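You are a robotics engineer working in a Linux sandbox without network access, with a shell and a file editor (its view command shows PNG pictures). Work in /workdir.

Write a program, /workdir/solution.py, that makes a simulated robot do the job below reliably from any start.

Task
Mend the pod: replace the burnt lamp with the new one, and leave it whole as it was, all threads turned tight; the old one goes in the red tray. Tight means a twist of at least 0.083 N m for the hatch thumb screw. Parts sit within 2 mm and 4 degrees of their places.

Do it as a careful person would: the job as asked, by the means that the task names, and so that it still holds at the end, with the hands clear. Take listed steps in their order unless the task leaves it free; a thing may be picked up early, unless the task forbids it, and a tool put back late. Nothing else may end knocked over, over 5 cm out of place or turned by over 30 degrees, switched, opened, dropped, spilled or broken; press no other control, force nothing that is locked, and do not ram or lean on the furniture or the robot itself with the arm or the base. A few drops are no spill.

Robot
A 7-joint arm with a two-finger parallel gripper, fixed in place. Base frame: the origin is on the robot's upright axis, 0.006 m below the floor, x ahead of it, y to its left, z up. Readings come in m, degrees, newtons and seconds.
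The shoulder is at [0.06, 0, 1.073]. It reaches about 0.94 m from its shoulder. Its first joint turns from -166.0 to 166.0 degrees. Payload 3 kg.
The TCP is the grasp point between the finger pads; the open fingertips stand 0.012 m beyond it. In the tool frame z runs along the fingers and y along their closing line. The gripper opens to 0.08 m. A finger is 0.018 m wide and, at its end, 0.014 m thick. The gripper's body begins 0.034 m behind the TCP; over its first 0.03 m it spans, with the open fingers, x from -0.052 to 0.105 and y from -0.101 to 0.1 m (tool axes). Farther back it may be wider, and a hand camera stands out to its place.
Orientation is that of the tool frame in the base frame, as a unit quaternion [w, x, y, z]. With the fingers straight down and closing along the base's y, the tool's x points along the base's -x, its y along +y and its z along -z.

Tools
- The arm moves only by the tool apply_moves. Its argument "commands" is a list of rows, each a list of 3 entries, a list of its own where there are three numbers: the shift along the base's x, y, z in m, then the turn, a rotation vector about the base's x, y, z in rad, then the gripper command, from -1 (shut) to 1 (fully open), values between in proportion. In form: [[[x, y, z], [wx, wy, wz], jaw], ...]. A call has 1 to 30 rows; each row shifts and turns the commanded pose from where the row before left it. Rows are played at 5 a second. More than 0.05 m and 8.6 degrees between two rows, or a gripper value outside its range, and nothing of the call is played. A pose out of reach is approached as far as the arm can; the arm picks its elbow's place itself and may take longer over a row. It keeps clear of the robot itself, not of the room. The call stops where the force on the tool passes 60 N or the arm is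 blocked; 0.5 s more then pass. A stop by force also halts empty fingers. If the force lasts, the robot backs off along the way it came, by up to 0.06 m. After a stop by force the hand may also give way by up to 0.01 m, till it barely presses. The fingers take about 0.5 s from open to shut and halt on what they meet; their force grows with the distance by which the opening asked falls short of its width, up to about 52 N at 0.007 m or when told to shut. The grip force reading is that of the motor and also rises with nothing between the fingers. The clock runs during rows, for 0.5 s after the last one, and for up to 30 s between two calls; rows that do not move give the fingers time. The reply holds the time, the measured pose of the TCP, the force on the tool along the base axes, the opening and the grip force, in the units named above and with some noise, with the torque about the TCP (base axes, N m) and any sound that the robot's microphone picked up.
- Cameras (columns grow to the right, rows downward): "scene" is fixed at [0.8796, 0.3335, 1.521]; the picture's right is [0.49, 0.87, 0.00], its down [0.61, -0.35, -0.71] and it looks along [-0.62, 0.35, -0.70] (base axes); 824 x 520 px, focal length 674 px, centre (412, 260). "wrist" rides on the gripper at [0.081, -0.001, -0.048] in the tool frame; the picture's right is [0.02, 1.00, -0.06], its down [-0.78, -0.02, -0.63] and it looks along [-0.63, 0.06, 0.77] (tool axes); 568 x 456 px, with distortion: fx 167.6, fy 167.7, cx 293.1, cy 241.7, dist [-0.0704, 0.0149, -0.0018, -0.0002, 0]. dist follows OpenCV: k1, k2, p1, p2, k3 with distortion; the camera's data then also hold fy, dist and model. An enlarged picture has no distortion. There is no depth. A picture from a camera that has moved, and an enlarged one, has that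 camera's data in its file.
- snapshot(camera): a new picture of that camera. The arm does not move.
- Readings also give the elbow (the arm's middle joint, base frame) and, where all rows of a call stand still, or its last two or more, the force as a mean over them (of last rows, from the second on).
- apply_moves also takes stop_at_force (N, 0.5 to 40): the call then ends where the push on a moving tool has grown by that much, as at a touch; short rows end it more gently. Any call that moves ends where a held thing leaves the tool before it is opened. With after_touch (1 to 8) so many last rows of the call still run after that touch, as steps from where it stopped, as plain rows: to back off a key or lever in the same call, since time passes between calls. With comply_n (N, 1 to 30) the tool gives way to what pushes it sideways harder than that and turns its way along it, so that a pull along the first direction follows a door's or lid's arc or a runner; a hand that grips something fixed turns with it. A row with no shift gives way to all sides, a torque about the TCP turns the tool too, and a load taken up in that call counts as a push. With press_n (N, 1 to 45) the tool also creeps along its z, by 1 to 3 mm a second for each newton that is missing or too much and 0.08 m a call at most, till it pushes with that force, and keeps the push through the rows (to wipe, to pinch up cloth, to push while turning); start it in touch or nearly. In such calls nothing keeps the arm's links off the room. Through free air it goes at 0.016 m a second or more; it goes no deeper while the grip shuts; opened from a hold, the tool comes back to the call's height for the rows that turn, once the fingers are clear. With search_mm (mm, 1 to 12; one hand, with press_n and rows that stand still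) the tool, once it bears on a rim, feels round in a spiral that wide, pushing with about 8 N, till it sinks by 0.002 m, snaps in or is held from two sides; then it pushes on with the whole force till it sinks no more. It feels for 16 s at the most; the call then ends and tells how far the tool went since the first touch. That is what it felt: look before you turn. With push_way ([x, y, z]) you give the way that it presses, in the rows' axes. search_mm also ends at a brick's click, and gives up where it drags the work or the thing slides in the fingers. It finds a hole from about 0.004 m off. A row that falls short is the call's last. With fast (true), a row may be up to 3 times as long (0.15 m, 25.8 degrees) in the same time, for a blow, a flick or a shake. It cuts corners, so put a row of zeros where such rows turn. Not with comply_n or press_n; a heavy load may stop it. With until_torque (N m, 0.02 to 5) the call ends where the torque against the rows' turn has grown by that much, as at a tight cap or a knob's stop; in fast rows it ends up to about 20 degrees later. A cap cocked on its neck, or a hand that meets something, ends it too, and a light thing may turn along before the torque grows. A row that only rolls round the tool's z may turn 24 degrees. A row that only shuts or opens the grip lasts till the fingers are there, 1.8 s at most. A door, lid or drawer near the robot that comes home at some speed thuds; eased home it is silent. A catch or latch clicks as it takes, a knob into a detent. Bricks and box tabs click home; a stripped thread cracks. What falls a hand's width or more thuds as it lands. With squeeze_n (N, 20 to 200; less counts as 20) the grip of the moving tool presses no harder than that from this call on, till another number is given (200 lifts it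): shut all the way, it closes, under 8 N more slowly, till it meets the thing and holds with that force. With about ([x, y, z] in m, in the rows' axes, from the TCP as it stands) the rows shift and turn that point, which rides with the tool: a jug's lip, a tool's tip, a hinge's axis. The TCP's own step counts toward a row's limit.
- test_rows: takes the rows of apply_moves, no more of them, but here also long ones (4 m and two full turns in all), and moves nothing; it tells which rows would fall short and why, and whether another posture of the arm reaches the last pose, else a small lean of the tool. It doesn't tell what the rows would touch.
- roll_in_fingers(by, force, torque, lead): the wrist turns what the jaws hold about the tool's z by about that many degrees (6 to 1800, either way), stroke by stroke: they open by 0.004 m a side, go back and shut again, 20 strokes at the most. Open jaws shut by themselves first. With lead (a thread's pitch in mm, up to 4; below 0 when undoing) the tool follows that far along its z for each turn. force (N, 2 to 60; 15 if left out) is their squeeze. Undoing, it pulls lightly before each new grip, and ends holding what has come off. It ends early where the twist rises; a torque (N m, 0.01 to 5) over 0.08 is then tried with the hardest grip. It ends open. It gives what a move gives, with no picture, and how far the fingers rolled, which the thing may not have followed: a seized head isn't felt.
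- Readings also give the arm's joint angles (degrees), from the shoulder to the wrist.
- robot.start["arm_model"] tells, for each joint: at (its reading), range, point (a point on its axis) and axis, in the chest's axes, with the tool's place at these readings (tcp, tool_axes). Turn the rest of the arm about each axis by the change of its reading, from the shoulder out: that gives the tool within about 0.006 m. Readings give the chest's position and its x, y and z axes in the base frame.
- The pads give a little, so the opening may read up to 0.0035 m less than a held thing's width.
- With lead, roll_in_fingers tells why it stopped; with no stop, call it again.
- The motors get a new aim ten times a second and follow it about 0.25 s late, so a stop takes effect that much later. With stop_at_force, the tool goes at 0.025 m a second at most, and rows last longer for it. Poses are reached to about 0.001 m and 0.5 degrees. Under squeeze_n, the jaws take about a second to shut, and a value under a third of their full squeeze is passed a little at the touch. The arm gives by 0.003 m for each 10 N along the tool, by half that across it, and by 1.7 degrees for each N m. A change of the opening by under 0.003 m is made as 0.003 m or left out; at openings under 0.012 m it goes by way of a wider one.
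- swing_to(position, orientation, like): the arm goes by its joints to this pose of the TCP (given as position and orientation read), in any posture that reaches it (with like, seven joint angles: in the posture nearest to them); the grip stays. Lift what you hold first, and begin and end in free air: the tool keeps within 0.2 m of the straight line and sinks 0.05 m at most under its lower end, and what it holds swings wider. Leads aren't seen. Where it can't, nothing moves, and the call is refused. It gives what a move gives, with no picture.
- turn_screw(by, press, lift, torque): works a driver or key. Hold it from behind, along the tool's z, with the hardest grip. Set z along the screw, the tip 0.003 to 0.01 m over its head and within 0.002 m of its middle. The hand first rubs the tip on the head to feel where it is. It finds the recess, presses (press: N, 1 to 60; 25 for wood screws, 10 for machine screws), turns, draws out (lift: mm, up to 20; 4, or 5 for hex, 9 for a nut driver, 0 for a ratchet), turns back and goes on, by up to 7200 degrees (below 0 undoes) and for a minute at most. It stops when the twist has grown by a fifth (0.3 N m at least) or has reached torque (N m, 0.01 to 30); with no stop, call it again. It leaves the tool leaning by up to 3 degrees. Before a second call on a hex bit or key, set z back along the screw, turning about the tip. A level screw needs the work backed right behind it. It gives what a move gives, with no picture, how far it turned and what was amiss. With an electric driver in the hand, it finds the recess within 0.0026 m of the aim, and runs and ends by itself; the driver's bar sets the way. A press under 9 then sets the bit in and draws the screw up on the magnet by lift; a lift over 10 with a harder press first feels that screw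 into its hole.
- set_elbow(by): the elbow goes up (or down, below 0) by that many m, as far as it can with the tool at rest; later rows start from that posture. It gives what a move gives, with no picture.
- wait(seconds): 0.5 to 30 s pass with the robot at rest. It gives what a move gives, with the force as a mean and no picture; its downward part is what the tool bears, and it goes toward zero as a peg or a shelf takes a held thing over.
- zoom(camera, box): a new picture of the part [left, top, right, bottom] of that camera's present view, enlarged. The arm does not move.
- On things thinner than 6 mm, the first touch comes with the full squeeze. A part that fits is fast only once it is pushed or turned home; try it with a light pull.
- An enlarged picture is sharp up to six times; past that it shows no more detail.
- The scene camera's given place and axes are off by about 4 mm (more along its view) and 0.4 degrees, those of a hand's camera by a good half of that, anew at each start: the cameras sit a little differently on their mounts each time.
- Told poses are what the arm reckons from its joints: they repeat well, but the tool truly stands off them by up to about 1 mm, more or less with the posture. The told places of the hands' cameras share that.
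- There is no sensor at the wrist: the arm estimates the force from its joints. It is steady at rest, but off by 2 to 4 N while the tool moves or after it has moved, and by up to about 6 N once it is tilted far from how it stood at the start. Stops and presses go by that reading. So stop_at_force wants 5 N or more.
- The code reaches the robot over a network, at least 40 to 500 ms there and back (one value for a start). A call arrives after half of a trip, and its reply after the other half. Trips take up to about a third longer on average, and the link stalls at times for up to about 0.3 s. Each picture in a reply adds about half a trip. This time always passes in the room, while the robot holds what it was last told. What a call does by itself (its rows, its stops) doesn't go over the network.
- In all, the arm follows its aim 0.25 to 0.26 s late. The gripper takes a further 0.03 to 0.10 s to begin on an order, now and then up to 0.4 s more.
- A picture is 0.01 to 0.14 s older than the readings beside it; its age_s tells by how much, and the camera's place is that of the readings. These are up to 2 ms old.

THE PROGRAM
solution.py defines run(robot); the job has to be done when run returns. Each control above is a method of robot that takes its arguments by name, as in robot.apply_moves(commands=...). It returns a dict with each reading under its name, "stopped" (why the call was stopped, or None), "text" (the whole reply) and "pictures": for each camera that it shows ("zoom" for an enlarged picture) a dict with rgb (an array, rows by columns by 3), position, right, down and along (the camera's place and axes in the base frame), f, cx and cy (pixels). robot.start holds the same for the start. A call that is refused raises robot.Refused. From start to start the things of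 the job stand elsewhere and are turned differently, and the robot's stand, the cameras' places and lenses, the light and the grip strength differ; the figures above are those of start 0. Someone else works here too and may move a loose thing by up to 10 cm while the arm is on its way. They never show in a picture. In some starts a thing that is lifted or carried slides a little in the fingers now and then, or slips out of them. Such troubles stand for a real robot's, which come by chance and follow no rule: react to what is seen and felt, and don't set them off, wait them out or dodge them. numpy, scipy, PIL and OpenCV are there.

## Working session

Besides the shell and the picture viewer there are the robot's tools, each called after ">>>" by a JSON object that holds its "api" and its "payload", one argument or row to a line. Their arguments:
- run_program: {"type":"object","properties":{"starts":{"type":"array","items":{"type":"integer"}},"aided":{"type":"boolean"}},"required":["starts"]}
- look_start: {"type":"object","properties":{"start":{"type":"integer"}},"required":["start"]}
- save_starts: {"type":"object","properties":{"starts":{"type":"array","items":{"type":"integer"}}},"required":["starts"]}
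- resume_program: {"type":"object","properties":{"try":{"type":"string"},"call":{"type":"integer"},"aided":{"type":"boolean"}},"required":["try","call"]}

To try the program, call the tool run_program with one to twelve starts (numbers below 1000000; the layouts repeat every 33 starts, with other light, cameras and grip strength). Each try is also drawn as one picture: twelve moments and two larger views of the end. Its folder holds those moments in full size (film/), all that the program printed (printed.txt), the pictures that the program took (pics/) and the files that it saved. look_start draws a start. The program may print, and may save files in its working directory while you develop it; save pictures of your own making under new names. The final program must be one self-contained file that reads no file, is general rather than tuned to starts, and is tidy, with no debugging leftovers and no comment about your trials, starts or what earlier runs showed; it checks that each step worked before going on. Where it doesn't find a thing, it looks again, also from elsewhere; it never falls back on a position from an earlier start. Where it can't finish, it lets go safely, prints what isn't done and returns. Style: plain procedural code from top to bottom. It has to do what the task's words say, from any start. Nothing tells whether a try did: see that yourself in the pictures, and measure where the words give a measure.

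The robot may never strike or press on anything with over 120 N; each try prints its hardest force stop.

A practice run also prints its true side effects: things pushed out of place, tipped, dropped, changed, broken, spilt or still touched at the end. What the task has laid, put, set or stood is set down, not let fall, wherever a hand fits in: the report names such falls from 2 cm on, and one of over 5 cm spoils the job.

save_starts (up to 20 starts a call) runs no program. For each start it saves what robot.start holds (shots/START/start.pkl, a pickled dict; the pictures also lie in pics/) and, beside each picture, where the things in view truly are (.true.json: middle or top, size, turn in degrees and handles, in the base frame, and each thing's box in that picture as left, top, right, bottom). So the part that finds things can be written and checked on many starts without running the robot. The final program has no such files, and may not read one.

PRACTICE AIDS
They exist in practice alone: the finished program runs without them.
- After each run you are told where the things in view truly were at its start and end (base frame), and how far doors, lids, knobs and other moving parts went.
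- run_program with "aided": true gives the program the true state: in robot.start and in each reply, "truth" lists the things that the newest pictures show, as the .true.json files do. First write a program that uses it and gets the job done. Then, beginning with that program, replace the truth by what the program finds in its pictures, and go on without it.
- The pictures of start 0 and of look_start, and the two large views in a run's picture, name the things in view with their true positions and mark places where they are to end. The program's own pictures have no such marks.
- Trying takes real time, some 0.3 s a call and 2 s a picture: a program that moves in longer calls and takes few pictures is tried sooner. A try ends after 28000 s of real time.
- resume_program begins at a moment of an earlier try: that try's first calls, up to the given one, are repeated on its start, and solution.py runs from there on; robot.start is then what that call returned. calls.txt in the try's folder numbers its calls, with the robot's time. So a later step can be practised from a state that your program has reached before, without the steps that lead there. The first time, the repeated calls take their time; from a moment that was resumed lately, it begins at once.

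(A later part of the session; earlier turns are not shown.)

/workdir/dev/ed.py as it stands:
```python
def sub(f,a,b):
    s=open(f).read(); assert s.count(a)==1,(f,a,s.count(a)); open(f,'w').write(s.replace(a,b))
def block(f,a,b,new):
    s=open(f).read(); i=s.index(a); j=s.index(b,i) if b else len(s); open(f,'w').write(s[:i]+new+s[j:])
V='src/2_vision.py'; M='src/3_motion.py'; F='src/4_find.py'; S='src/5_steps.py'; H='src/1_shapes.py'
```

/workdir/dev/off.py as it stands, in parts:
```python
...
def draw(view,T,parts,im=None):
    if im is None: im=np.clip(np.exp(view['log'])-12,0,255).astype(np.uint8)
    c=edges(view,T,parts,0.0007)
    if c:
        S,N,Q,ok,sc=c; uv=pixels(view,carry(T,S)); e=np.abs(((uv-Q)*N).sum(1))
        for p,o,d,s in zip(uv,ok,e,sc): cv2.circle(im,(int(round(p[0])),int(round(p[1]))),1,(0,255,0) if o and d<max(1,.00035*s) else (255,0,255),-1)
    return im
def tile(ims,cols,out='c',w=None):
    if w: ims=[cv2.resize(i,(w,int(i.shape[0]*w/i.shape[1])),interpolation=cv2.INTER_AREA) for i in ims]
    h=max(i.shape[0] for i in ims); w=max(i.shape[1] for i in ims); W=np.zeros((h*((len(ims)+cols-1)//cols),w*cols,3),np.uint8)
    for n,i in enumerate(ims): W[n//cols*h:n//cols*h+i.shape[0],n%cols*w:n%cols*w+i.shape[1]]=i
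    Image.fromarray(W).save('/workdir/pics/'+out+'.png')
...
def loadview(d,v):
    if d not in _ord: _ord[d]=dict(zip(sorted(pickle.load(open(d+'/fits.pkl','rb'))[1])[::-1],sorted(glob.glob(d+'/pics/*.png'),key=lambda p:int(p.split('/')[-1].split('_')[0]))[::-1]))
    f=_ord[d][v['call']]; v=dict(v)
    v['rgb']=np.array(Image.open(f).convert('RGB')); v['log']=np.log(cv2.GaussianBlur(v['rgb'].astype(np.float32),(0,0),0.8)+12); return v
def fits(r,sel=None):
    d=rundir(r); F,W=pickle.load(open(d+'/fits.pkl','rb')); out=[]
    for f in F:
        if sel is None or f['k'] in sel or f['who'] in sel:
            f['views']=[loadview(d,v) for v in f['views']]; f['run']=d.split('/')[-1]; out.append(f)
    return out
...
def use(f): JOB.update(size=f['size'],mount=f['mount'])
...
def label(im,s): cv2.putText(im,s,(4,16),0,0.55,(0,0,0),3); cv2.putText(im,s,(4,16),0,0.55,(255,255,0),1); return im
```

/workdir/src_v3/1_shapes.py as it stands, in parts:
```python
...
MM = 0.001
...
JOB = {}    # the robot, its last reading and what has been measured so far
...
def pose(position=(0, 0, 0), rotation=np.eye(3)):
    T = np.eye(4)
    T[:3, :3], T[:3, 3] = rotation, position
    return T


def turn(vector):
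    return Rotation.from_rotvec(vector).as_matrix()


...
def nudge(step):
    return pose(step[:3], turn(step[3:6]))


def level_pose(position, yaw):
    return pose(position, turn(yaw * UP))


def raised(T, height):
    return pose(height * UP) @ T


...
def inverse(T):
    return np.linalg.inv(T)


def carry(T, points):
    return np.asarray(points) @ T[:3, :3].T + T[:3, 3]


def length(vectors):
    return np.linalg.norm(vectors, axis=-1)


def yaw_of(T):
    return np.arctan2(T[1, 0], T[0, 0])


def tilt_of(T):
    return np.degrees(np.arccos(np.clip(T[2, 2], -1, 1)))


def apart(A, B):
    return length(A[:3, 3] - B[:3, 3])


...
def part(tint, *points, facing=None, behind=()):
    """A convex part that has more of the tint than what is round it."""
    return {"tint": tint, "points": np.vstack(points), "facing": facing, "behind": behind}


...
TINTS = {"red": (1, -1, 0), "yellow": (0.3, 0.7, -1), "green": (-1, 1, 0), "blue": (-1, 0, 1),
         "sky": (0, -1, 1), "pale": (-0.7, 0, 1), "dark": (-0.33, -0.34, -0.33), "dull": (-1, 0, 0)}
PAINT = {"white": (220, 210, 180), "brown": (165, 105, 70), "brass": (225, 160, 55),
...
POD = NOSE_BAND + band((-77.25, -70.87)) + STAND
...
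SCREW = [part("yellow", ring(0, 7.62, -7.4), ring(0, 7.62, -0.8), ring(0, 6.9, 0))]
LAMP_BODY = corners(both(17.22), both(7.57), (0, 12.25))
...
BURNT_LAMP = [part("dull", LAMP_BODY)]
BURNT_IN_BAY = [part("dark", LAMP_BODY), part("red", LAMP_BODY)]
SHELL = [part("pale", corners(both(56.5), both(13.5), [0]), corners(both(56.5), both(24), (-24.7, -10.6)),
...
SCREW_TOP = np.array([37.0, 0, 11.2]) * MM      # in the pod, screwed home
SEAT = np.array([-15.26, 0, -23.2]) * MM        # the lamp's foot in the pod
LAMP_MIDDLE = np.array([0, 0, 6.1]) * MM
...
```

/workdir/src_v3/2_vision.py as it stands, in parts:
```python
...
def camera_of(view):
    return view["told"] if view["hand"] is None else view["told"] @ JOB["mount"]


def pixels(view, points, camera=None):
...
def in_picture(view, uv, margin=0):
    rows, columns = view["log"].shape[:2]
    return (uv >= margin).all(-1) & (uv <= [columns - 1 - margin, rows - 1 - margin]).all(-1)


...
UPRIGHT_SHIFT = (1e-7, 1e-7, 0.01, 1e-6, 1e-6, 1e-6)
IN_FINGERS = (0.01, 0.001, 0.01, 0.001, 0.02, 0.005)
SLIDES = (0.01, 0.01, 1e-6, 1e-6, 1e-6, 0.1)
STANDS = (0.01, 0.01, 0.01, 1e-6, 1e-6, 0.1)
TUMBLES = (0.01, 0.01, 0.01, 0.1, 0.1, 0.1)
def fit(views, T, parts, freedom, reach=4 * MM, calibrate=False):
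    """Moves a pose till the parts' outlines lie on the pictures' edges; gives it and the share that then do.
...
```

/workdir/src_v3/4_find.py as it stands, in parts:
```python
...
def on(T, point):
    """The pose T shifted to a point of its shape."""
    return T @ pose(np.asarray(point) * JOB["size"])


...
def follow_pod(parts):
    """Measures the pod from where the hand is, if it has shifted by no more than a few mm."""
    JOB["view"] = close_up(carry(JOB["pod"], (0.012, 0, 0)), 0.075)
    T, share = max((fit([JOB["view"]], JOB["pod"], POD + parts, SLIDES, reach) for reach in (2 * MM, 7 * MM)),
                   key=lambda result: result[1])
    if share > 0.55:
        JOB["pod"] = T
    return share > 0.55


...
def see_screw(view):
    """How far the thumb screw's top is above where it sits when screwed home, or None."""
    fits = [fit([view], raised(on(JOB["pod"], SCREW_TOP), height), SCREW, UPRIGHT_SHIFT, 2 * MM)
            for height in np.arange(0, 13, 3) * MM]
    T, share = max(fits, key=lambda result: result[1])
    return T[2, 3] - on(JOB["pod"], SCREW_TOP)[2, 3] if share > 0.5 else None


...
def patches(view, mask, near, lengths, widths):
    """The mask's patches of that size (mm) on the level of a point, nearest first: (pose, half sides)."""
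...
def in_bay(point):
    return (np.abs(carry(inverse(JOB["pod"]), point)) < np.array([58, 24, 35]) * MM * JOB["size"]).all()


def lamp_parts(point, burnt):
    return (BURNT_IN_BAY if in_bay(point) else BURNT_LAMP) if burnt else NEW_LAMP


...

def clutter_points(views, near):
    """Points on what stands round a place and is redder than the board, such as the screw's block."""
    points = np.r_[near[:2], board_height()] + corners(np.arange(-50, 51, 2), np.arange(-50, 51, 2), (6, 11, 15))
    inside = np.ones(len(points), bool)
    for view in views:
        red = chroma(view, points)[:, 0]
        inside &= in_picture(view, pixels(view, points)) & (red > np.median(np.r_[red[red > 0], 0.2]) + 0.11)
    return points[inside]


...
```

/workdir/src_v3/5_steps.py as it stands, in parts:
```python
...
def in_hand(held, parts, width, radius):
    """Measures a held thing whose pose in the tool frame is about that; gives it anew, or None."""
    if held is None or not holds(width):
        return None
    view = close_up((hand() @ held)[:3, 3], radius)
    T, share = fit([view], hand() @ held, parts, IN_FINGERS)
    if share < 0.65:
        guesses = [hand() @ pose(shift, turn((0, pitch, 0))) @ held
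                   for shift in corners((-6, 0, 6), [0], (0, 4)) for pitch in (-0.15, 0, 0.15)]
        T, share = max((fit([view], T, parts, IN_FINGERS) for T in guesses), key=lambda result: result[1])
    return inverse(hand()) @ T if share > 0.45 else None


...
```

View /workdir/runs/028_start230/film.png

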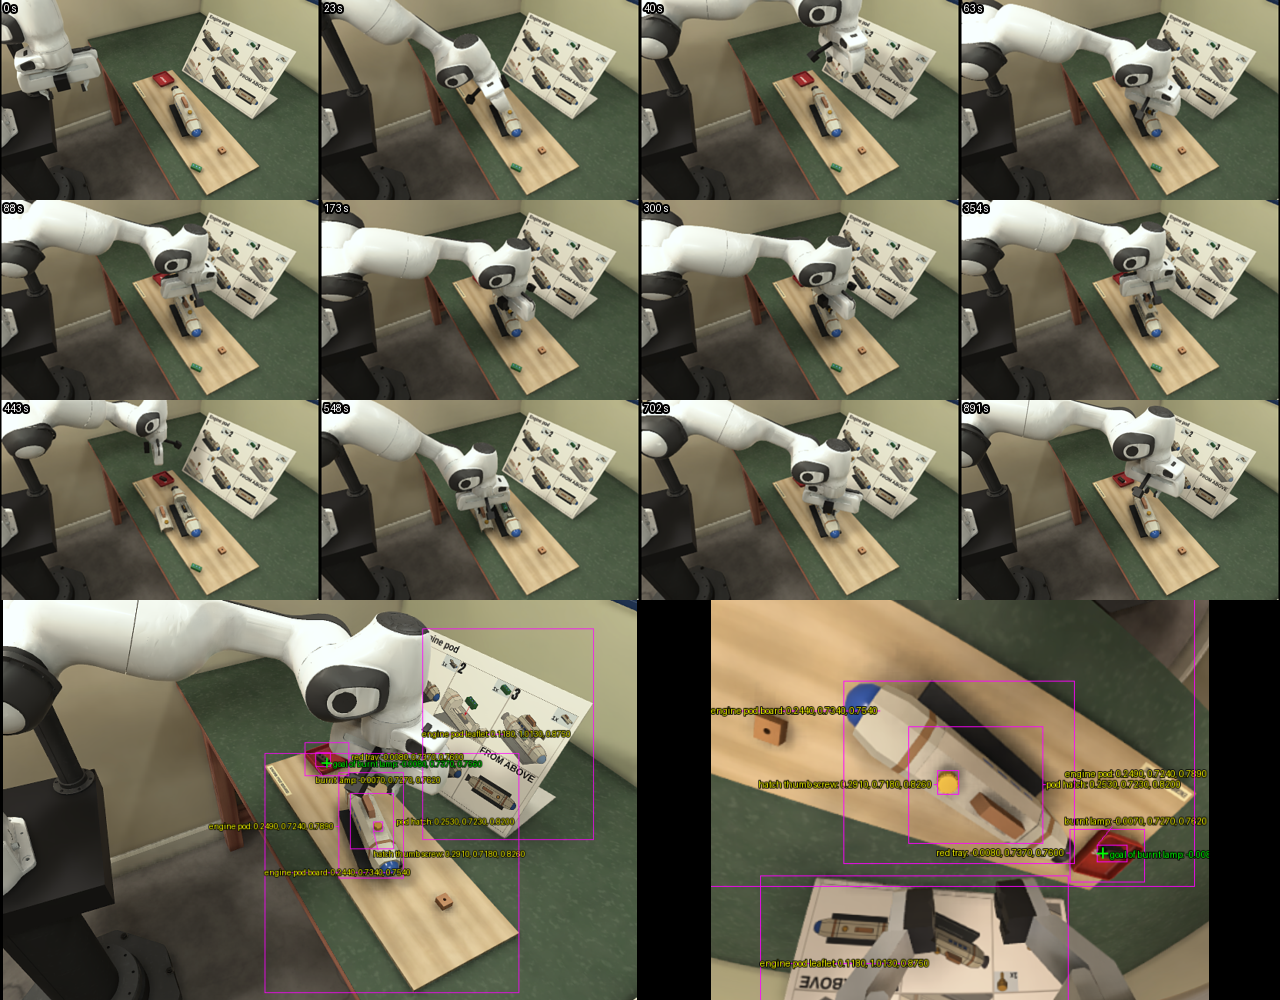

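```bash
cd /workdir && ls runs/028_start230 runs/028_start230/film; head -c 1500 runs/028_start230/calls.txt; cat dev/debug.py
```

```text
runs/028_start230:
calls.txt
film
film.png
pics
printed.txt
solution.py

runs/028_start230/film:
00_0s.png
01_23s.png
02_40s.png
03_63s.png
04_88s.png
05_173s.png
06_300s.png
07_354s.png
08_443s.png
09_548s.png
10_702s.png
11_891s.png
1 0.2 s snapshot
2 0.6 s snapshot
3 9.8 s apply_moves
4 10.0 s snapshot
5 11.9 s zoom
6 16.0 s apply_moves
7 16.3 s zoom
8 20.4 s apply_moves
9 20.6 s zoom
10 22.7 s apply_moves
11 23.0 s zoom
12 28.7 s apply_moves
13 29.0 s zoom
14 31.7 s apply_moves
15 32.0 s zoom
16 34.2 s apply_moves
17 34.6 s zoom
18 40.2 s apply_moves
19 40.5 s snapshot
20 42.1 s apply_moves
21 45.9 s apply_moves
22 46.2 s zoom
23 49.1 s apply_moves
24 50.5 s apply_moves
25 51.9 s apply_moves
26 53.2 s apply_moves
27 54.6 s apply_moves
28 57.0 s apply_moves
29 59.2 s apply_moves
30 60.9 s apply_moves
31 63.0 s apply_moves
32 65.0 s apply_moves
33 65.2 s zoom
34 67.4 s apply_moves
35 67.7 s zoom
36 70.2 s apply_moves
37 70.5 s zoom
38 72.7 s apply_moves
39 73.0 s zoom
40 75.2 s apply_moves
41 75.5 s zoom
42 77.6 s apply_moves
43 78.0 s zoom
44 80.2 s apply_moves
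45 81.9 s apply_moves
46 83.5 s apply_moves
47 84.7 s apply_moves
48 87.7 s apply_moves
49 88.1 s zoom
50 90.1 s apply_moves
51 91.5 s apply_moves
52 92.9 s apply_moves
53 94.2 s apply_moves
54 95.6 s apply_moves
55 98.1 s apply_moves
56 172.9 s roll_in_fingers
57 174.0 s apply_moves
58 178.9 s apply_moves
59 179.2 s zoom
60 181.0 s apply_moves
61 182.4 s apply_moves
62 183.8 s apply_moves
63 186.3 s apply_moves
64 249.8 s roll_in_fingers
65 251.0 s apply_moves
66 255.8 s apply_moves
67 256.1 s zoom
68 258.0 s apply_moves
69 259.4 s apply_moves
70 260.8 s apply_moves
71 262.1 s apply_moves
72 263.6 s apply_moves
73 266.2 s apply_moves
74 300.4 s 

# ======================= development wrapper =======================
import pickle as _pk, time as _tm, traceback as _tb
from PIL import Image as _Im
_D = {"n": 0, "k": 0, "truth": {}, "log": open("log.txt", "w"), "depth": 0}
def _log(*a):
    print("  " * _D["depth"], *a, file=_D["log"], flush=True)
def _fmt(x):
    if isinstance(x, np.ndarray) and x.shape == (4, 4):
        e = Rotation.from_matrix(x[:3, :3] @ (np.diag([1., -1, -1]) if x[2, 2] < 0 else np.eye(3))).as_euler("ZYX", degrees=True)
        return "[%.1f %.1f %.1f|%.1f %.1f %.1f]" % (*(x[:3, 3] * 1000), *e)
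    if isinstance(x, (tuple, list)) and len(x) < 7: return "(" + " ".join(_fmt(y) for y in x) + ")"
    if isinstance(x, (float, np.floating)): return "%.4f" % x
    if isinstance(x, np.ndarray): return str(np.round(x, 4).tolist()) if x.size < 5 else "arr%s" % (x.shape,)
    if isinstance(x, (dict, list)): return "."
    return str(x)
class _Proxy:
    def __init__(s, r): s.r = r; s.start = r.start; s.Refused = r.Refused
    def __getattr__(s, name):
        def f(**k):
            cut = None
            if name == "apply_moves" and _INJECT and not empty() and len(k) == 1:
                st = [f.name for f in _tb.extract_stack()]
                step = [x for x in st if x in _INJECT]
                if step and "grip" not in st and not ("pry_lamp_out" in st and "move" not in st):
                    left = _D.setdefault("left", {})
                    if step[0] not in left:
                        left[step[0]] = np.random.default_rng(int(s.start["pictures"]["scene"]["rgb"].sum()) + len(step[0]) + _INJECT.get("seed", 0)).uniform(*_INJECT[step[0]]) / 1000
                    for i, row in enumerate(k["commands"]):
                        left[step[0]] -= np.linalg.norm(row[0])
                        if left[step[0]] < 0: cut = i; left[step[0]] = 1e9; break
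            if cut is not None:
                rows = [list(x) for x in k["commands"][:cut + 2]]
                for row in rows[cut:]: row[2] = (JOB["reading"]["width"] + 0.005) / 0.04 - 1
                k["commands"] = rows
                s.r.apply_moves(commands=rows)
                r = s.r.apply_moves(commands=[[[0, 0, 0], [0, 0, 0], -1]] * 2)
                if r["width"] < 0.004:
                    r["stopped"] = "left the tool"; r["text"] += "\nstopped INJECTED: left the tool"
                else: _D["left"][step[0]] = 0.002; r["stopped"] = None; _log("inject failed")
            else: r = getattr(s.r, name)(**k)
            _D["n"] += 1
            if "position" in r:
                w, x, y, z = r["orientation"]; T = pose(r["position"], Rotation.from_quat([x, y, z, w]).as_matrix())
                ex = [l[:70] for l in r["text"].split("\n") if l.split(":")[0] not in ("time","position","orientation","ft_force","torque","width","grip_force","joint angles","elbow","chest position","chest axes","mean force","stops so far","joints allow a turn about the tool's z of")]
                _log("#%d %s%s t%.0f" % (_D["n"], name[:4], {a: (len(b) if a == "commands" else b) for a, b in k.items()}.values().__repr__()[12:-1], r["time"]), "pod" + _fmt(inverse(JOB["pod"]) @ T) if "pod" in JOB else _fmt(T), "F", r["ft_force"], "T", r["torque"], "w%.1f" % (r["width"] * 1000), ex or "")
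            t = r.get("truth")
            for th in (t["things"] if isinstance(t, dict) else t or []):
                if "centre" not in th or "duster" in th["name"]: continue
                v = (th["centre"], th.get("yaw"), th.get("tilt"), th.get("foot_top_z"))
                if _D["truth"].get(th["name"]) != v:
                    _D["truth"][th["name"]] = v; _log("      TRUE", th["name"], *v)
            return r
        return f
def _wrap(name, quiet=False):
    g = globals()[name]
    def f(*a, **k):
        if name in _STEPS:
            _pk.dump({k: v for k, v in JOB.items() if k not in ("robot", "view")}, open("job_%d_%s.pkl" % (_D["n"], name), "wb")) if _SAVE else None
        if name == _INJECT.get("stop"): return False
        if not quiet: _log(">", name, "#%d" % _D["n"]); _D["depth"] += 1
        r = g(*a, **k)
        if not quiet: _D["depth"] -= 1
        _log("<", name, _fmt(r[:2] if name == "search" else r))
        return r
    globals()[name] = f
_fit = fit
def fit(views, T, parts, freedom, *a, **k):
    T2, share = _fit(views, T, parts, freedom, *a, **k)
    _D["k"] += 1
    who = [f.name for f in _tb.extract_stack()[:-1] if not f.name.startswith("<")][-1]
    _log("fit%d" % _D["k"], who, "%.2f" % share, _fmt(T2), "d", _fmt(inverse(T) @ T2), ("size %.4f mount %s" % (JOB["size"], _fmt(JOB["mount"]))) if k.get("calibrate") else "")
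    _D.setdefault("fits", []).append(dict(k=_D["k"], views=[{a: b for a, b in v.items() if a != "log"} for v in views], T0=T, T=T2, parts=parts, freedom=freedom, share=share, size=JOB["size"], mount=JOB["mount"], args=a, who=who))
    return T2, share
_view_of = view_of
def view_of(p, h):
    v = _view_of(p, h); v["call"] = _D["n"]
    _D.setdefault("views", {})[_D["n"]] = dict({a: b for a, b in v.items() if a != "log"}, job={k: JOB[k] for k in JOB if k not in ("robot", "view", "lens", "reading")}, truth=dict(_D["truth"]), stack=[f.name for f in _tb.extract_stack() if f.name != "f"])
    return v
_STEPS = "survey undo_screw take_hatch_off scrap_burnt_lamp fit_new_lamp put_hatch_back tighten_screw".split()
for _n in _STEPS + _LOUD: _wrap(_n)
for _n in _QUIET: _wrap(_n, True)
_run = run
def run(robot):
    t = _tm.process_time()
    try:
        if _RESUME:
            JOB.update(_pk.loads(_RESUME)); JOB["robot"] = _Proxy(robot); _after()
        else:
            _run(_Proxy(robot))
    except Exception:
        _log(_tb.format_exc()); print(_tb.format_exc()[-400:])
    _pk.dump((_D.get("fits"), _D.get("views")), open("fits.pkl", "wb"))
    print("calls", _D["n"], "sim %.0f" % JOB["reading"]["time"], "cpu %.0f" % (_tm.process_time() - t))
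```

```bash
cd /workdir && cat > dev/t49.py <<'E'
exec(open('/workdir/dev/off.py').read())
cases=pickle.load(open('/tmp/bay.pkl','rb'))
ims=[]
for name,a,vs,tr,job in cases:
    JOB.update(job); c=np.array(tr[0]); print(name,a,(carry(inverse(JOB['pod']),c)*1000).round(1),round(tr[1]-np.degrees(yaw_of(JOB['pod']))),tr[2],vs[0]['rgb'].shape)
    for v in vs:
        u=pixels(v,c).astype(int); crop=lambda i: np.pad(i,((120,120),(120,120),(0,0)))[u[1]:u[1]+240,u[0]:u[0]+240]
        im=(255*(crop(v['rgb'])/255.)**0.6).astype(np.uint8)
        ims.append(label(im.copy(),f'{name} {a}'))
tile(ims[:24],6)
E
python dev/t49.py
```

```text
start45 161 [-40.1   1.8 -18. ] 91 21 (453, 568, 3)
start46 145 [ -8.   12.6 -16.5] 0 130 (453, 568, 3)
start47 162 [ 12.3  -4.7 -17.7] 52 158 (453, 568, 3)
start49 132 [-15.5  -2.7 -13.2] -1 25 (453, 568, 3)
start50 144 [-21.7   1.  -14.3] -2 15 (453, 568, 3)
start51 139 [-17.6  -9.8 -17.4] 181 137 (453, 568, 3)
start52 145 [ 19.6  -0.8 -17.3] 107 158 (453, 568, 3)
start52 179 [ 24.8   8.7 -12.3] -97 90 (453, 568, 3)
start53 142 [-19.  -12.  -17.4] 0 123 (453, 568, 3)
start54 144 [-21.2  -0.8 -13. ] 2 14 (453, 568, 3)
start55 135 [-36.7   9.4 -18.2] 7 38 (453, 568, 3)
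start56 139 [-22.2   9.6 -17.8] 0 44 (453, 568, 3)
start57 145 [ 11.5   5.9 -18.9] -16 34 (453, 568, 3)
```

View /workdir/pics/c.png

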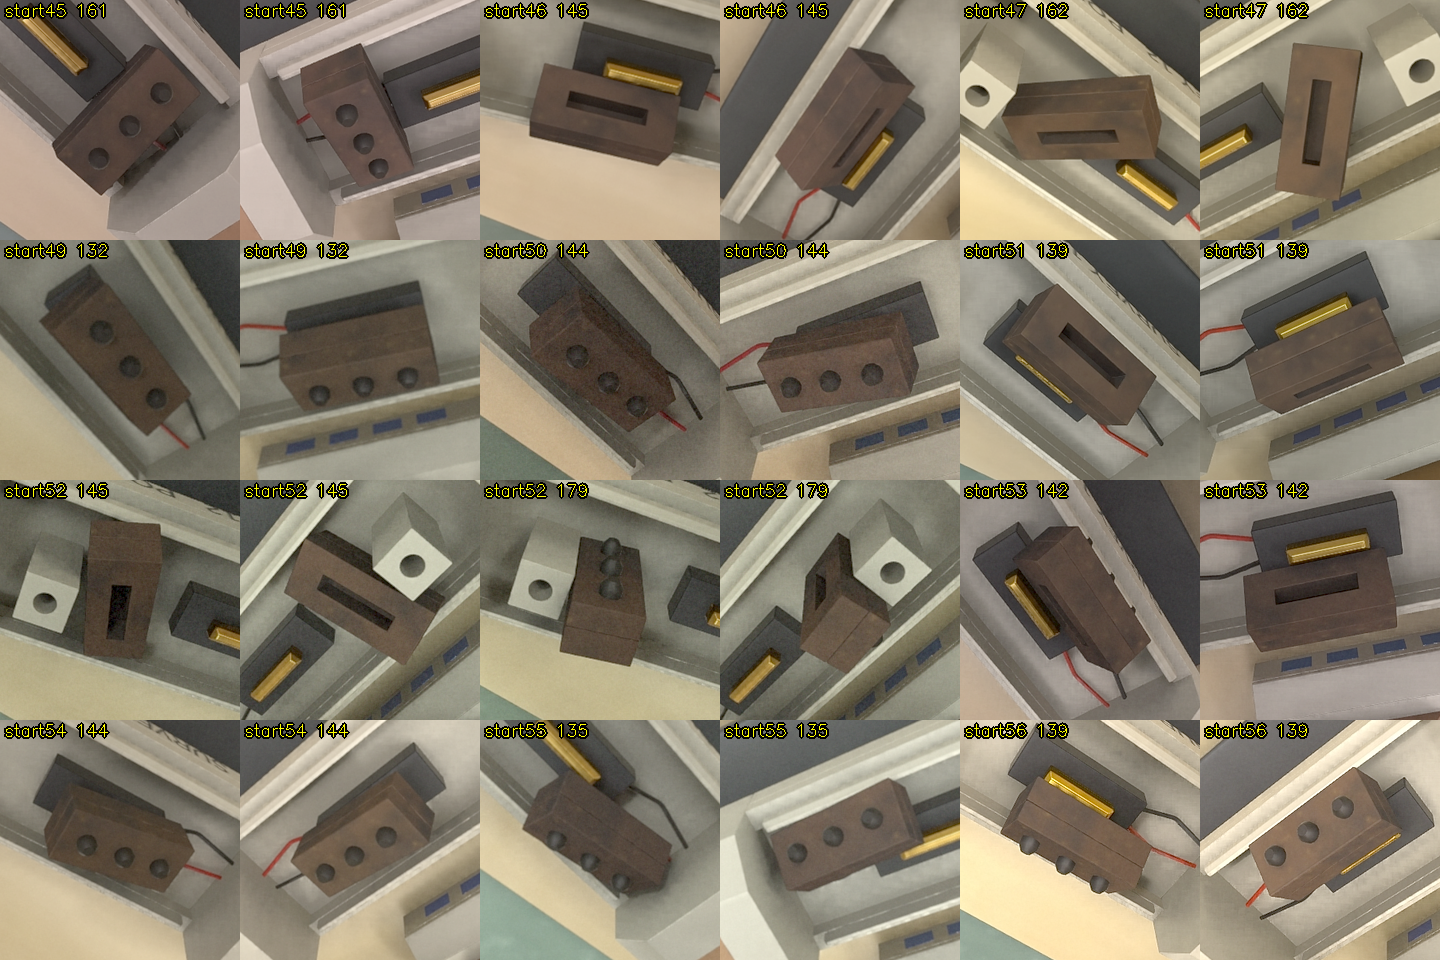

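```bash
cd /workdir && cat > dev/t50.py <<'E'
exec(open('/workdir/dev/off.py').read())
cases=pickle.load(open('/tmp/bay.pkl','rb'))
TINTS['rust']=eval(sys.argv[1])
BURNT_IN_BAY=[part('rust',LAMP_BODY)]
def lamp_patches(view, near, burnt):
    red, green, blue = np.moveaxis(view["log"], -1, 0)
    masks = [(red - green > least) & (red - green < 0.7) & (red < np.log(level)) for level in (70, 90, 115, 150) for least in (0.1,0.2,0.3)]
    masks = [cv2.medianBlur(mask.astype(np.uint8), 5) for mask in masks]
    found = [item for mask in masks for item in patches(view, mask, near, (24, 55), (10, 32))]
    return sorted(found, key=lambda item: length(item[0][:3, 3] - near)) if burnt else found
def measure_lamp(views, near, burnt):
    found = [[item for item in lamp_patches(view, near, burnt) if length(item[0][:3, 3] - near) < 0.05] for view in views]
    if not all(found):
        return None, 0.0
    typical = [sorted(each, key=lambda item: item[1].prod())[len(each)//2][0] for each in found]
    eyes = [camera_of(view)[:3, 3] for view in views]
    ways = [T[:3, 3] - eye for T, eye in zip(typical, eyes)]
    along = np.linalg.lstsq(np.c_[ways[0], -ways[1]], eyes[1] - eyes[0], rcond=None)[0][0]
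    middle = level_pose(eyes[0] + along * ways[0], yaw_of(typical[0]))
    parts = BURNT_IN_BAY
    upright = fit(views, on(middle, -LAMP_MIDDLE), parts, STANDS)
    tumbled = max((fit(views, on(middle @ pose(rotation=turn((0,p,0))@turn((angle, 0, 0))), -LAMP_MIDDLE), parts, TUMBLES)
                   for angle in np.radians((-45, 0, 45, 90)) for p in PS),
                  key=lambda result: result[1])
    return upright if upright[1] > tumbled[1] - 0.12 else tumbled
PS=eval(sys.argv[2])
ims=[]
for name,a,vs,tr,job in cases:
    JOB.update(job); c=np.array(tr[0]); t=time.time()
    T,sh=measure_lamp(vs,on(JOB['pod'],SEAT+LAMP_MIDDLE)[:3,3],True)
    if T is None: print(name,None); continue
    print(name,'%.2f'%sh,((on(T,LAMP_MIDDLE)[:3,3]-c)*1000).round(1),round((np.degrees(yaw_of(T))-tr[1]+90)%180-90),round(tilt_of(T)),tr[2],180-tr[2],'%.1fs'%(time.time()-t))
    for v in vs:
        u=pixels(v,c).astype(int); crop=lambda i: np.pad(i,((120,120),(120,120),(0,0)))[u[1]:u[1]+240,u[0]:u[0]+240]
        ims.append(label(crop(draw(v,T,BURNT_IN_BAY)).copy(),f'{name} {sh:.2f}'))
tile(ims[:24],6)
E
python dev/t50.py '(0.9,-1.15,0)' '[0]'; python dev/t50.py '(0.9,-1.15,0)' '[-.4,0,.4]';  python dev/t50.py '(1.3,-1.5,0)' '[-.4,0,.4]'
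```

```text
start45 0.80 [-0.8 -0.4 -0.8] 0 16 21 159 0.1s
start46 0.73 [-0.2 -1.  -1.2] 0 51 130 50 0.1s
start47 0.87 [-0.5 -0.  -0.9] 0 24 158 22 0.1s
start49 0.77 [ 0.4 -0.1 -0.8] 1 25 25 155 0.1s
start50 0.85 [-0.9 -0.3  0.5] 0 16 15 165 0.1s
start51 0.76 [ 0.8 -0.2 -0.3] 0 42 137 43 0.1s
start52 0.71 [ 0.6 -0.7 -2.4] -1 20 158 22 0.1s
start52 0.27 [-3.4 -3.6  5.1] 8 0 90 90 0.1s
start53 0.77 [-0.4 -0.2 -0.1] 0 57 123 57 0.1s
start54 0.77 [ 0.3  0.6 -0.5] 0 15 14 166 0.1s
start55 0.79 [ 1.  -0.3 -0.5] -1 37 38 142 0.1s
start56 0.71 [1.3 0.3 0.2] 0 43 44 136 0.1s
start57 0.29 [-6.   5.7 -0.2] 2 0 34 146 0.1s
start45 0.80 [-0.8 -0.4 -0.8] 0 16 21 159 0.2s
start46 0.75 [-0.2 -1.  -1.2] 0 50 130 50 0.2s
start47 0.88 [-0.5 -0.  -0.8] 0 24 158 22 0.2s
start49 0.77 [ 0.4 -0.1 -0.6] 1 25 25 155 0.2s
start50 0.85 [-0.9 -0.3  0.5] 0 16 15 165 0.2s
start51 0.76 [ 0.8 -0.2 -0.3] 0 42 137 43 0.2s
start52 0.77 [ 0.6 -0.6 -2.1] -1 21 158 22 0.2s
start52 0.42 [-1.1 -2.2  7.9] 18 38 90 90 0.2s
start53 0.78 [-0.4 -0.2 -0.1] 1 57 123 57 0.2s
start54 0.77 [ 0.3  0.6 -0.5] 0 15 14 166 0.2s
start55 0.80 [ 1.  -0.3 -0.5] -1 37 38 142 0.2s
start56 0.71 [1.3 0.3 0.2] 0 43 44 136 0.2s
start57 0.29 [-6.   5.7 -0.2] 2 0 34 146 0.2s
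start45 0.87 [-0.8 -0.4 -0.8] 0 16 21 159 0.2s
start46 0.80 [-0.2 -1.1 -1.2] 0 50 130 50 0.2s
start47 0.91 [-0.5 -0.  -0.9] 0 23 158 22 0.2s
start49 0.81 [ 0.4 -0.2 -0.5] 1 25 25 155 0.2s
start50 0.88 [-0.9 -0.2  0.6] 0 16 15 165 0.2s
start51 0.79 [ 0.7 -0.1 -0.4] 0 42 137 43 0.3s
start52 0.79 [ 0.6 -0.6 -2.2] -1 21 158 22 0.3s
start52 0.44 [-1.2 -2.1  7.9] 18 38 90 90 0.3s
start53 0.79 [-0.4 -0.2 -0.2] 0 57 123 57 0.2s
start54 0.88 [ 0.3  0.6 -0.5] 0 15 14 166 0.2s
start55 0.84 [ 1.  -0.3 -0.5] -1 37 38 142 0.3s
start56 0.74 [1.3 0.3 0.2] 0 43 44 136 0.3s
start57 0.46 [-5.3  5.5 -0. ] 1 9 34 146 0.3s
```

```bash
cd /workdir && sed -i 's/tile(ims\[:24\],6)/tile(ims[14:16]+ims[24:],4,w=330)/' dev/t50.py && python dev/t50.py '(1.3,-1.5,0)' '[-.4,0,.4]' >/dev/null; dev/lg 027_start52 '#160' '#176' 'fit[0-9]' | head -40
```

```text
 #160 appl[19] t434 pod[1.8 -19.8 51.2|39.0 0.2 0.0] F [1.1 2.0 1.5] T [-0.25 0.1 0.03] w25.9 
 < measure_lamp ([720.3 407.0 791.3|79.5 21.2 -1.2] 0.7562)
 < find_lamp [720.3 407.0 791.3|79.5 21.2 -1.2]
 < see_tray True
 < in_tray False
 < lamp_grip ([711.0 409.9 806.5|-23.3 -17.3 9.0] 0.0344)
 > pick_lamp #162
 #163 appl[13] t444 pod[6.3 -10.4 24.4|3.9 -17.1 9.0] F [0.3 -0.2 1.6] T [-0.15 -0.05 0.11] w25.9 
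 > grip #164
 #165 appl[2] t445 pod[6.3 -10.4 24.5|3.9 -17.1 9.0] F [0.4 -0.3 1.4] T [-0.14 -0.05 0.12] w42.8 
 #166 appl[4] t446 pod[11.8 -6.5 5.6|3.9 -17.1 9.0] F [1.0 -1.4 0.9] T [-0.02 0.04 0.18] w42.8 
 #167 appl[3] t447 pod[9.8 -6.9 5.2|3.9 -17.1 9.0] F [2.3 -1.3 1.1] T [0.06 0.13 0.15] w42.8 
 #168 appl[3] t448 pod[9.4 -7.7 4.7|4.4 -17.1 9.1] F [1.9 -0.6 0.0] T [-0.05 0.09 0.12] w42.8 
 #169 appl[3] t450 pod[8.7 -7.2 4.7|4.5 -17.4 8.8] F [0.7 -1.1 0.2] T [0.0 -0.01 0.14] w42.8 
 #170 appl[3] t451 pod[8.0 -8.1 4.8|4.5 -17.4 8.8] F [0.7 -0.9 -0.9] T [-0.04 -0.05 0.13] w42.8 
 #171 appl[11 6] t454 pod[12.0 -5.0 -8.4|4.0 -17.1 9.0] F [-0.1 -1.8 0.2] T [0.1 -0.11 0.3] w42.8 ['stopped in row 11: the force on the tool changed by as much as was ask']
 TRUE burnt lamp [0.721 0.41 0.799] 80.0 158 [0.786 0.811]
 #172 appl[2 20] t456 pod[13.2 -2.1 4.1|3.8 -17.1 10.1] F [0.4 0.1 3.4] T [-0.03 -0.24 0.09] w15.1 ['stopped in row 1: the force on the tool passed its limit at 60 N (the ']
 TRUE pod hatch [0.664 0.352 0.762] -27.0 0 [0.743 0.781]
 TRUE new lamp [0.795 0.228 0.749] -21.0 0 [0.743 0.756]
 TRUE hatch thumb screw [0.698 0.335 0.768] -87.0 0 [0.757 0.78]
 TRUE burnt lamp [0.728 0.414 0.805] 70.0 116 [0.786 0.824]
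 TRUE engine pod [0.703 0.428 0.78] -27.0 0 [0.743 0.818]
 TRUE engine pod board [0.693 0.431 0.745] -43.0 0 [0.734 0.756]
 TRUE red tray [0.546 0.61 0.75] 116.0 0 [0.743 0.758]
 #173 appl[2 200] t457 pod[12.7 -1.7 5.2|4.0 -17.5 10.0] F [0.6 1.1 3.6] T [0.03 -0.27 0.16] w12.2 
 TRUE burnt lamp [0.727 0.412 0.805] 69.0 104 [0.786 0.824]
 #174 appl[2] t459 pod[12.6 -1.8 5.2|4.0 -17.5 10.0] F [-0.2 -0.7 -2.5] T [-0.03 -0.22 0.15] w43.2 
 TRUE burnt lamp [0.729 0.416 0.804] -124.0 90 [0.786 0.822]
 #175 appl[3] t460 pod[3.8 -11.6 16.0|4.4 -17.5 8.6] F [1.2 -1.6 -1.3] T [0.05 -0.04 0.1] w43.2 
 < grip False
 < pick_lamp None
 > find_lamp #175
 #176 appl[24] t466 pod[13.6 5.3 128.2|-99.8 -0.4 -0.6] F [-2.6 -2.5 -0.3] T [0.18 -0.33 0.06] w43.2 
```

View /workdir/pics/c.png

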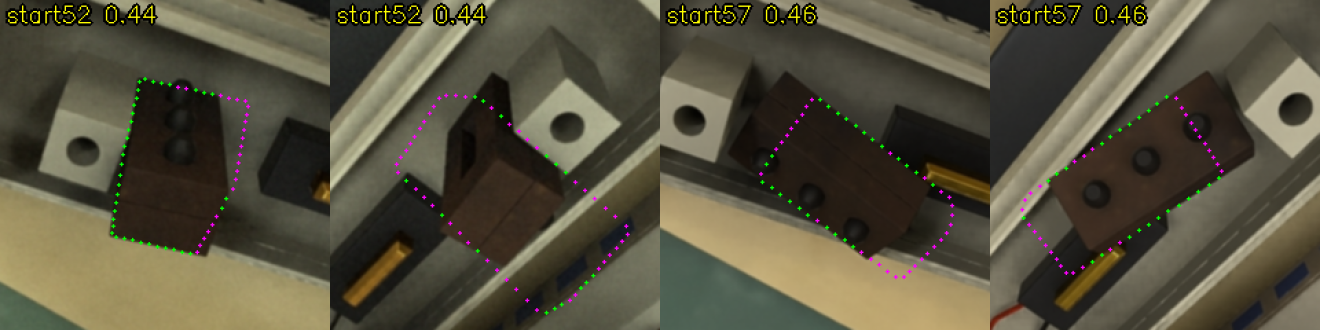

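```bash
cd /workdir && cat > /tmp/e.py <<'E'
exec(open('dev/ed.py').read())
sub(H,'''"sky": (0, -1, 1), "pale": (-0.7, 0, 1), "dark": (-0.33, -0.34, -0.33), "dull": (-1, 0, 0)}''',
'''"sky": (0, -1, 1), "pale": (-0.7, 0, 1), "dark": (-0.33, -0.34, -0.33), "dull": (-1, 0, 0),
         "rust": (1.3, -1.5, 0)}''')
sub(H,'BURNT_IN_BAY = [part("dark", LAMP_BODY), part("red", LAMP_BODY)]','BURNT_IN_BAY = [part("rust", LAMP_BODY)]')
block(F,'def lamp_patches','def clutter_points','''def lamp_patches(view, near, burnt):
    """The patches on a point's level that have a lamp's colour and size, the likeliest first."""
    red, green, blue = np.moveaxis(view["log"], -1, 0)
    if burnt:
        masks = [(red - green > least) & (red - green < 0.7) & (red < np.log(level))
                 for least in (0.1, 0.2, 0.3) for level in (70, 90, 115, 150)]
    else:
        masks = [(green - red > level) & (green - blue > level - 0.15) for level in (0.55, 0.42, 0.3, 0.15)]
    masks = [cv2.medianBlur(cv2.morphologyEx(np.uint8(mask), cv2.MORPH_CLOSE, np.ones((3, 3))), 5) for mask in masks]
    found = [item for mask in masks for item in patches(view, mask, near, (24, 55), (10, 32))]
    return sorted(found, key=lambda item: length(item[0][:3, 3] - near)) if burnt else found


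def measure_lamp(views, near, burnt):
    """The pose of a lamp that two pictures show, however it lies, and the share of its outline that fits."""
    found = [sorted((item for item in lamp_patches(view, near, burnt) if length(item[0][:3, 3] - near) < 0.045),
                    key=lambda item: item[1].prod()) for view in views]
    if not all(found):
        return None, 0.0
    eyes, middles = [camera_of(view)[:3, 3] for view in views], []
    for rank in (0.99, 0.5, 0):
        pair = [each[int(rank * len(each))][0] for each in found]
        ways = [T[:3, 3] - eye for T, eye in zip(pair, eyes)]
        along = np.linalg.lstsq(np.c_[ways[0], -ways[1]], eyes[1] - eyes[0], rcond=None)[0][0]
        middles.append(level_pose(eyes[0] + along * ways[0], yaw_of(pair[0])))
    parts = lamp_parts(middles[0][:3, 3], burnt)
    upright = best_fit(fit(views, on(middle, -LAMP_MIDDLE), parts, STANDS) for middle in middles)
    if upright[1] > 0.85:
        return upright
    steps = np.random.default_rng(0).uniform(-1, 1, (60, 6)) * (4 * MM, 2 * MM, 2 * MM, np.pi, 0.8, 0.2)
    guesses = [middles[k % 3] @ nudge(step * [1, 1, 1, 0, 1, 1]) @ nudge(step * [0, 0, 0, 1, 0, 0])
               for k, step in enumerate(steps)]
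    tumbled = best_fit(fit(views, on(guess, -LAMP_MIDDLE), parts, TUMBLES, 6 * MM) for guess in guesses)
    tumbled = fit(views, tumbled[0], parts, TUMBLES)
    return upright if upright[1] > tumbled[1] - 0.12 else tumbled


''')
block(V,'def fit(views','def fit(views','''def best_fit(fits):
    return max(fits, key=lambda result: result[1])


''')
sub(F,'''    T, share = max((fit([JOB["view"]], JOB["pod"], POD + parts, SLIDES, reach) for reach in (2 * MM, 7 * MM)),
                   key=lambda result: result[1])
''','''    T, share = best_fit(fit([JOB["view"]], JOB["pod"], POD + parts, SLIDES, reach) for reach in (2 * MM, 7 * MM))
''')
sub(F,'''    fits = [fit([view], raised(on(JOB["pod"], SCREW_TOP), height), SCREW, UPRIGHT_SHIFT, 2 * MM)
            for height in np.arange(0, 13, 3) * MM]
    T, share = max(fits, key=lambda result: result[1])
    return T[2, 3] - on(JOB["pod"], SCREW_TOP)[2, 3] if share > 0.5 else None
''','''    home = on(JOB["pod"], SCREW_TOP)
    T, share = best_fit(fit([view], raised(home, mm * MM), SCREW, UPRIGHT_SHIFT, 2 * MM) for mm in range(0, 13, 3))
    return T[2, 3] - home[2, 3] if share > 0.5 else None
''')
sub(S,'max((fit([view], T, parts, IN_FINGERS) for T in guesses), key=lambda result: result[1])','best_fit(fit([view], T, parts, IN_FINGERS) for T in guesses)')
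E
python /tmp/e.py; cat > dev/t51.py <<'E'
exec(open('/workdir/dev/off.py').read())
import multiprocessing as mp
def one(d):
    F,W=pickle.load(open(d+'/fits.pkl','rb')); out=[]
    ns=[n for n in W if 'two_views' in W[n]['stack'] and 'find_lamp' in W[n]['stack']]
    seen=[]
    for a,b in zip(ns[::2],ns[1::2]):
        burnt='scrap_burnt_lamp' in W[a]['stack']
        tr=W[b]['truth'].get('burnt lamp' if burnt else 'new lamp')
        if tr is None: continue
        JOB.update(W[b]['job']); c=np.array(tr[0])
        if any(length(c-s)<.004 for s in seen): continue
        vs=[loadview(d,W[a]),loadview(d,W[b])]
        if all(in_picture(v,pixels(v,c),70) for v in vs):
            seen.append(c); t=time.time(); T,sh=measure_lamp(vs,c+[.01,-.01,0],burnt)
            kind=('burnt' if burnt else 'new')+('_bay' if in_bay(c) else '')
            if T is None: out.append((kind,d[5:],a,0,99,0,0,tr[2],0)); continue
            out.append((kind,d[5:],a,round(sh,2),round(length(on(T,LAMP_MIDDLE+[0,0,.0005])[:3,3]-c)*1000,1),round((np.degrees(yaw_of(T))-tr[1]+90)%180-90),round(tilt_of(T)),tr[2],round(time.time()-t,1)))
    for f in fits(d[5:],['pry_lamp_out']):
        use(f); T,sh=fit(f['views'],f['T0'],BURNT_IN_BAY,SLIDES); out.append(('pry',d[5:],0,round(sh,2),round(apart(T,f['T'])*1000,1),0,0,0,0))
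    return out
R=sum(mp.Pool(8).map(one,sorted(glob.glob('runs/'+sys.argv[1]))),[])
for k in sorted({r[0] for r in R}):
    S=[r for r in R if r[0]==k]; print(k,len(S),'share',np.percentile([r[3] for r in S],[0,10,50]),'err',np.percentile([r[4] for r in S],[50,90,100]),'t',np.mean([r[8] for r in S]))
    for r in S:
        if r[3]<0.6 or r[4]>2.2 or min(abs(r[6]-r[7]),abs(180-r[6]-r[7]))>5: print('   ',*r)
E
nproc; OMP_NUM_THREADS=1 python dev/t51.py '02[457]_*'
```

```text
2
burnt 27 share [0.73  0.822 0.93 ] err [0.9  1.42 1.6 ] t 1.7629629629629633
burnt_bay 13 share [0.31 0.74 0.82] err [1.2  1.78 7.4 ] t 5.1
    burnt_bay 027_start52 179 0.31 7.4 8 0 90 5.9
new 41 share [0.75 0.81 0.92] err [1.  1.5 2. ] t 3.1097560975609757
new_bay 25 share [0.77 0.8  0.87] err [1.  1.4 1.5] t 6.26
pry 35 share [0.89 0.93 0.96] err [0. 0. 0.] t 0.0
```

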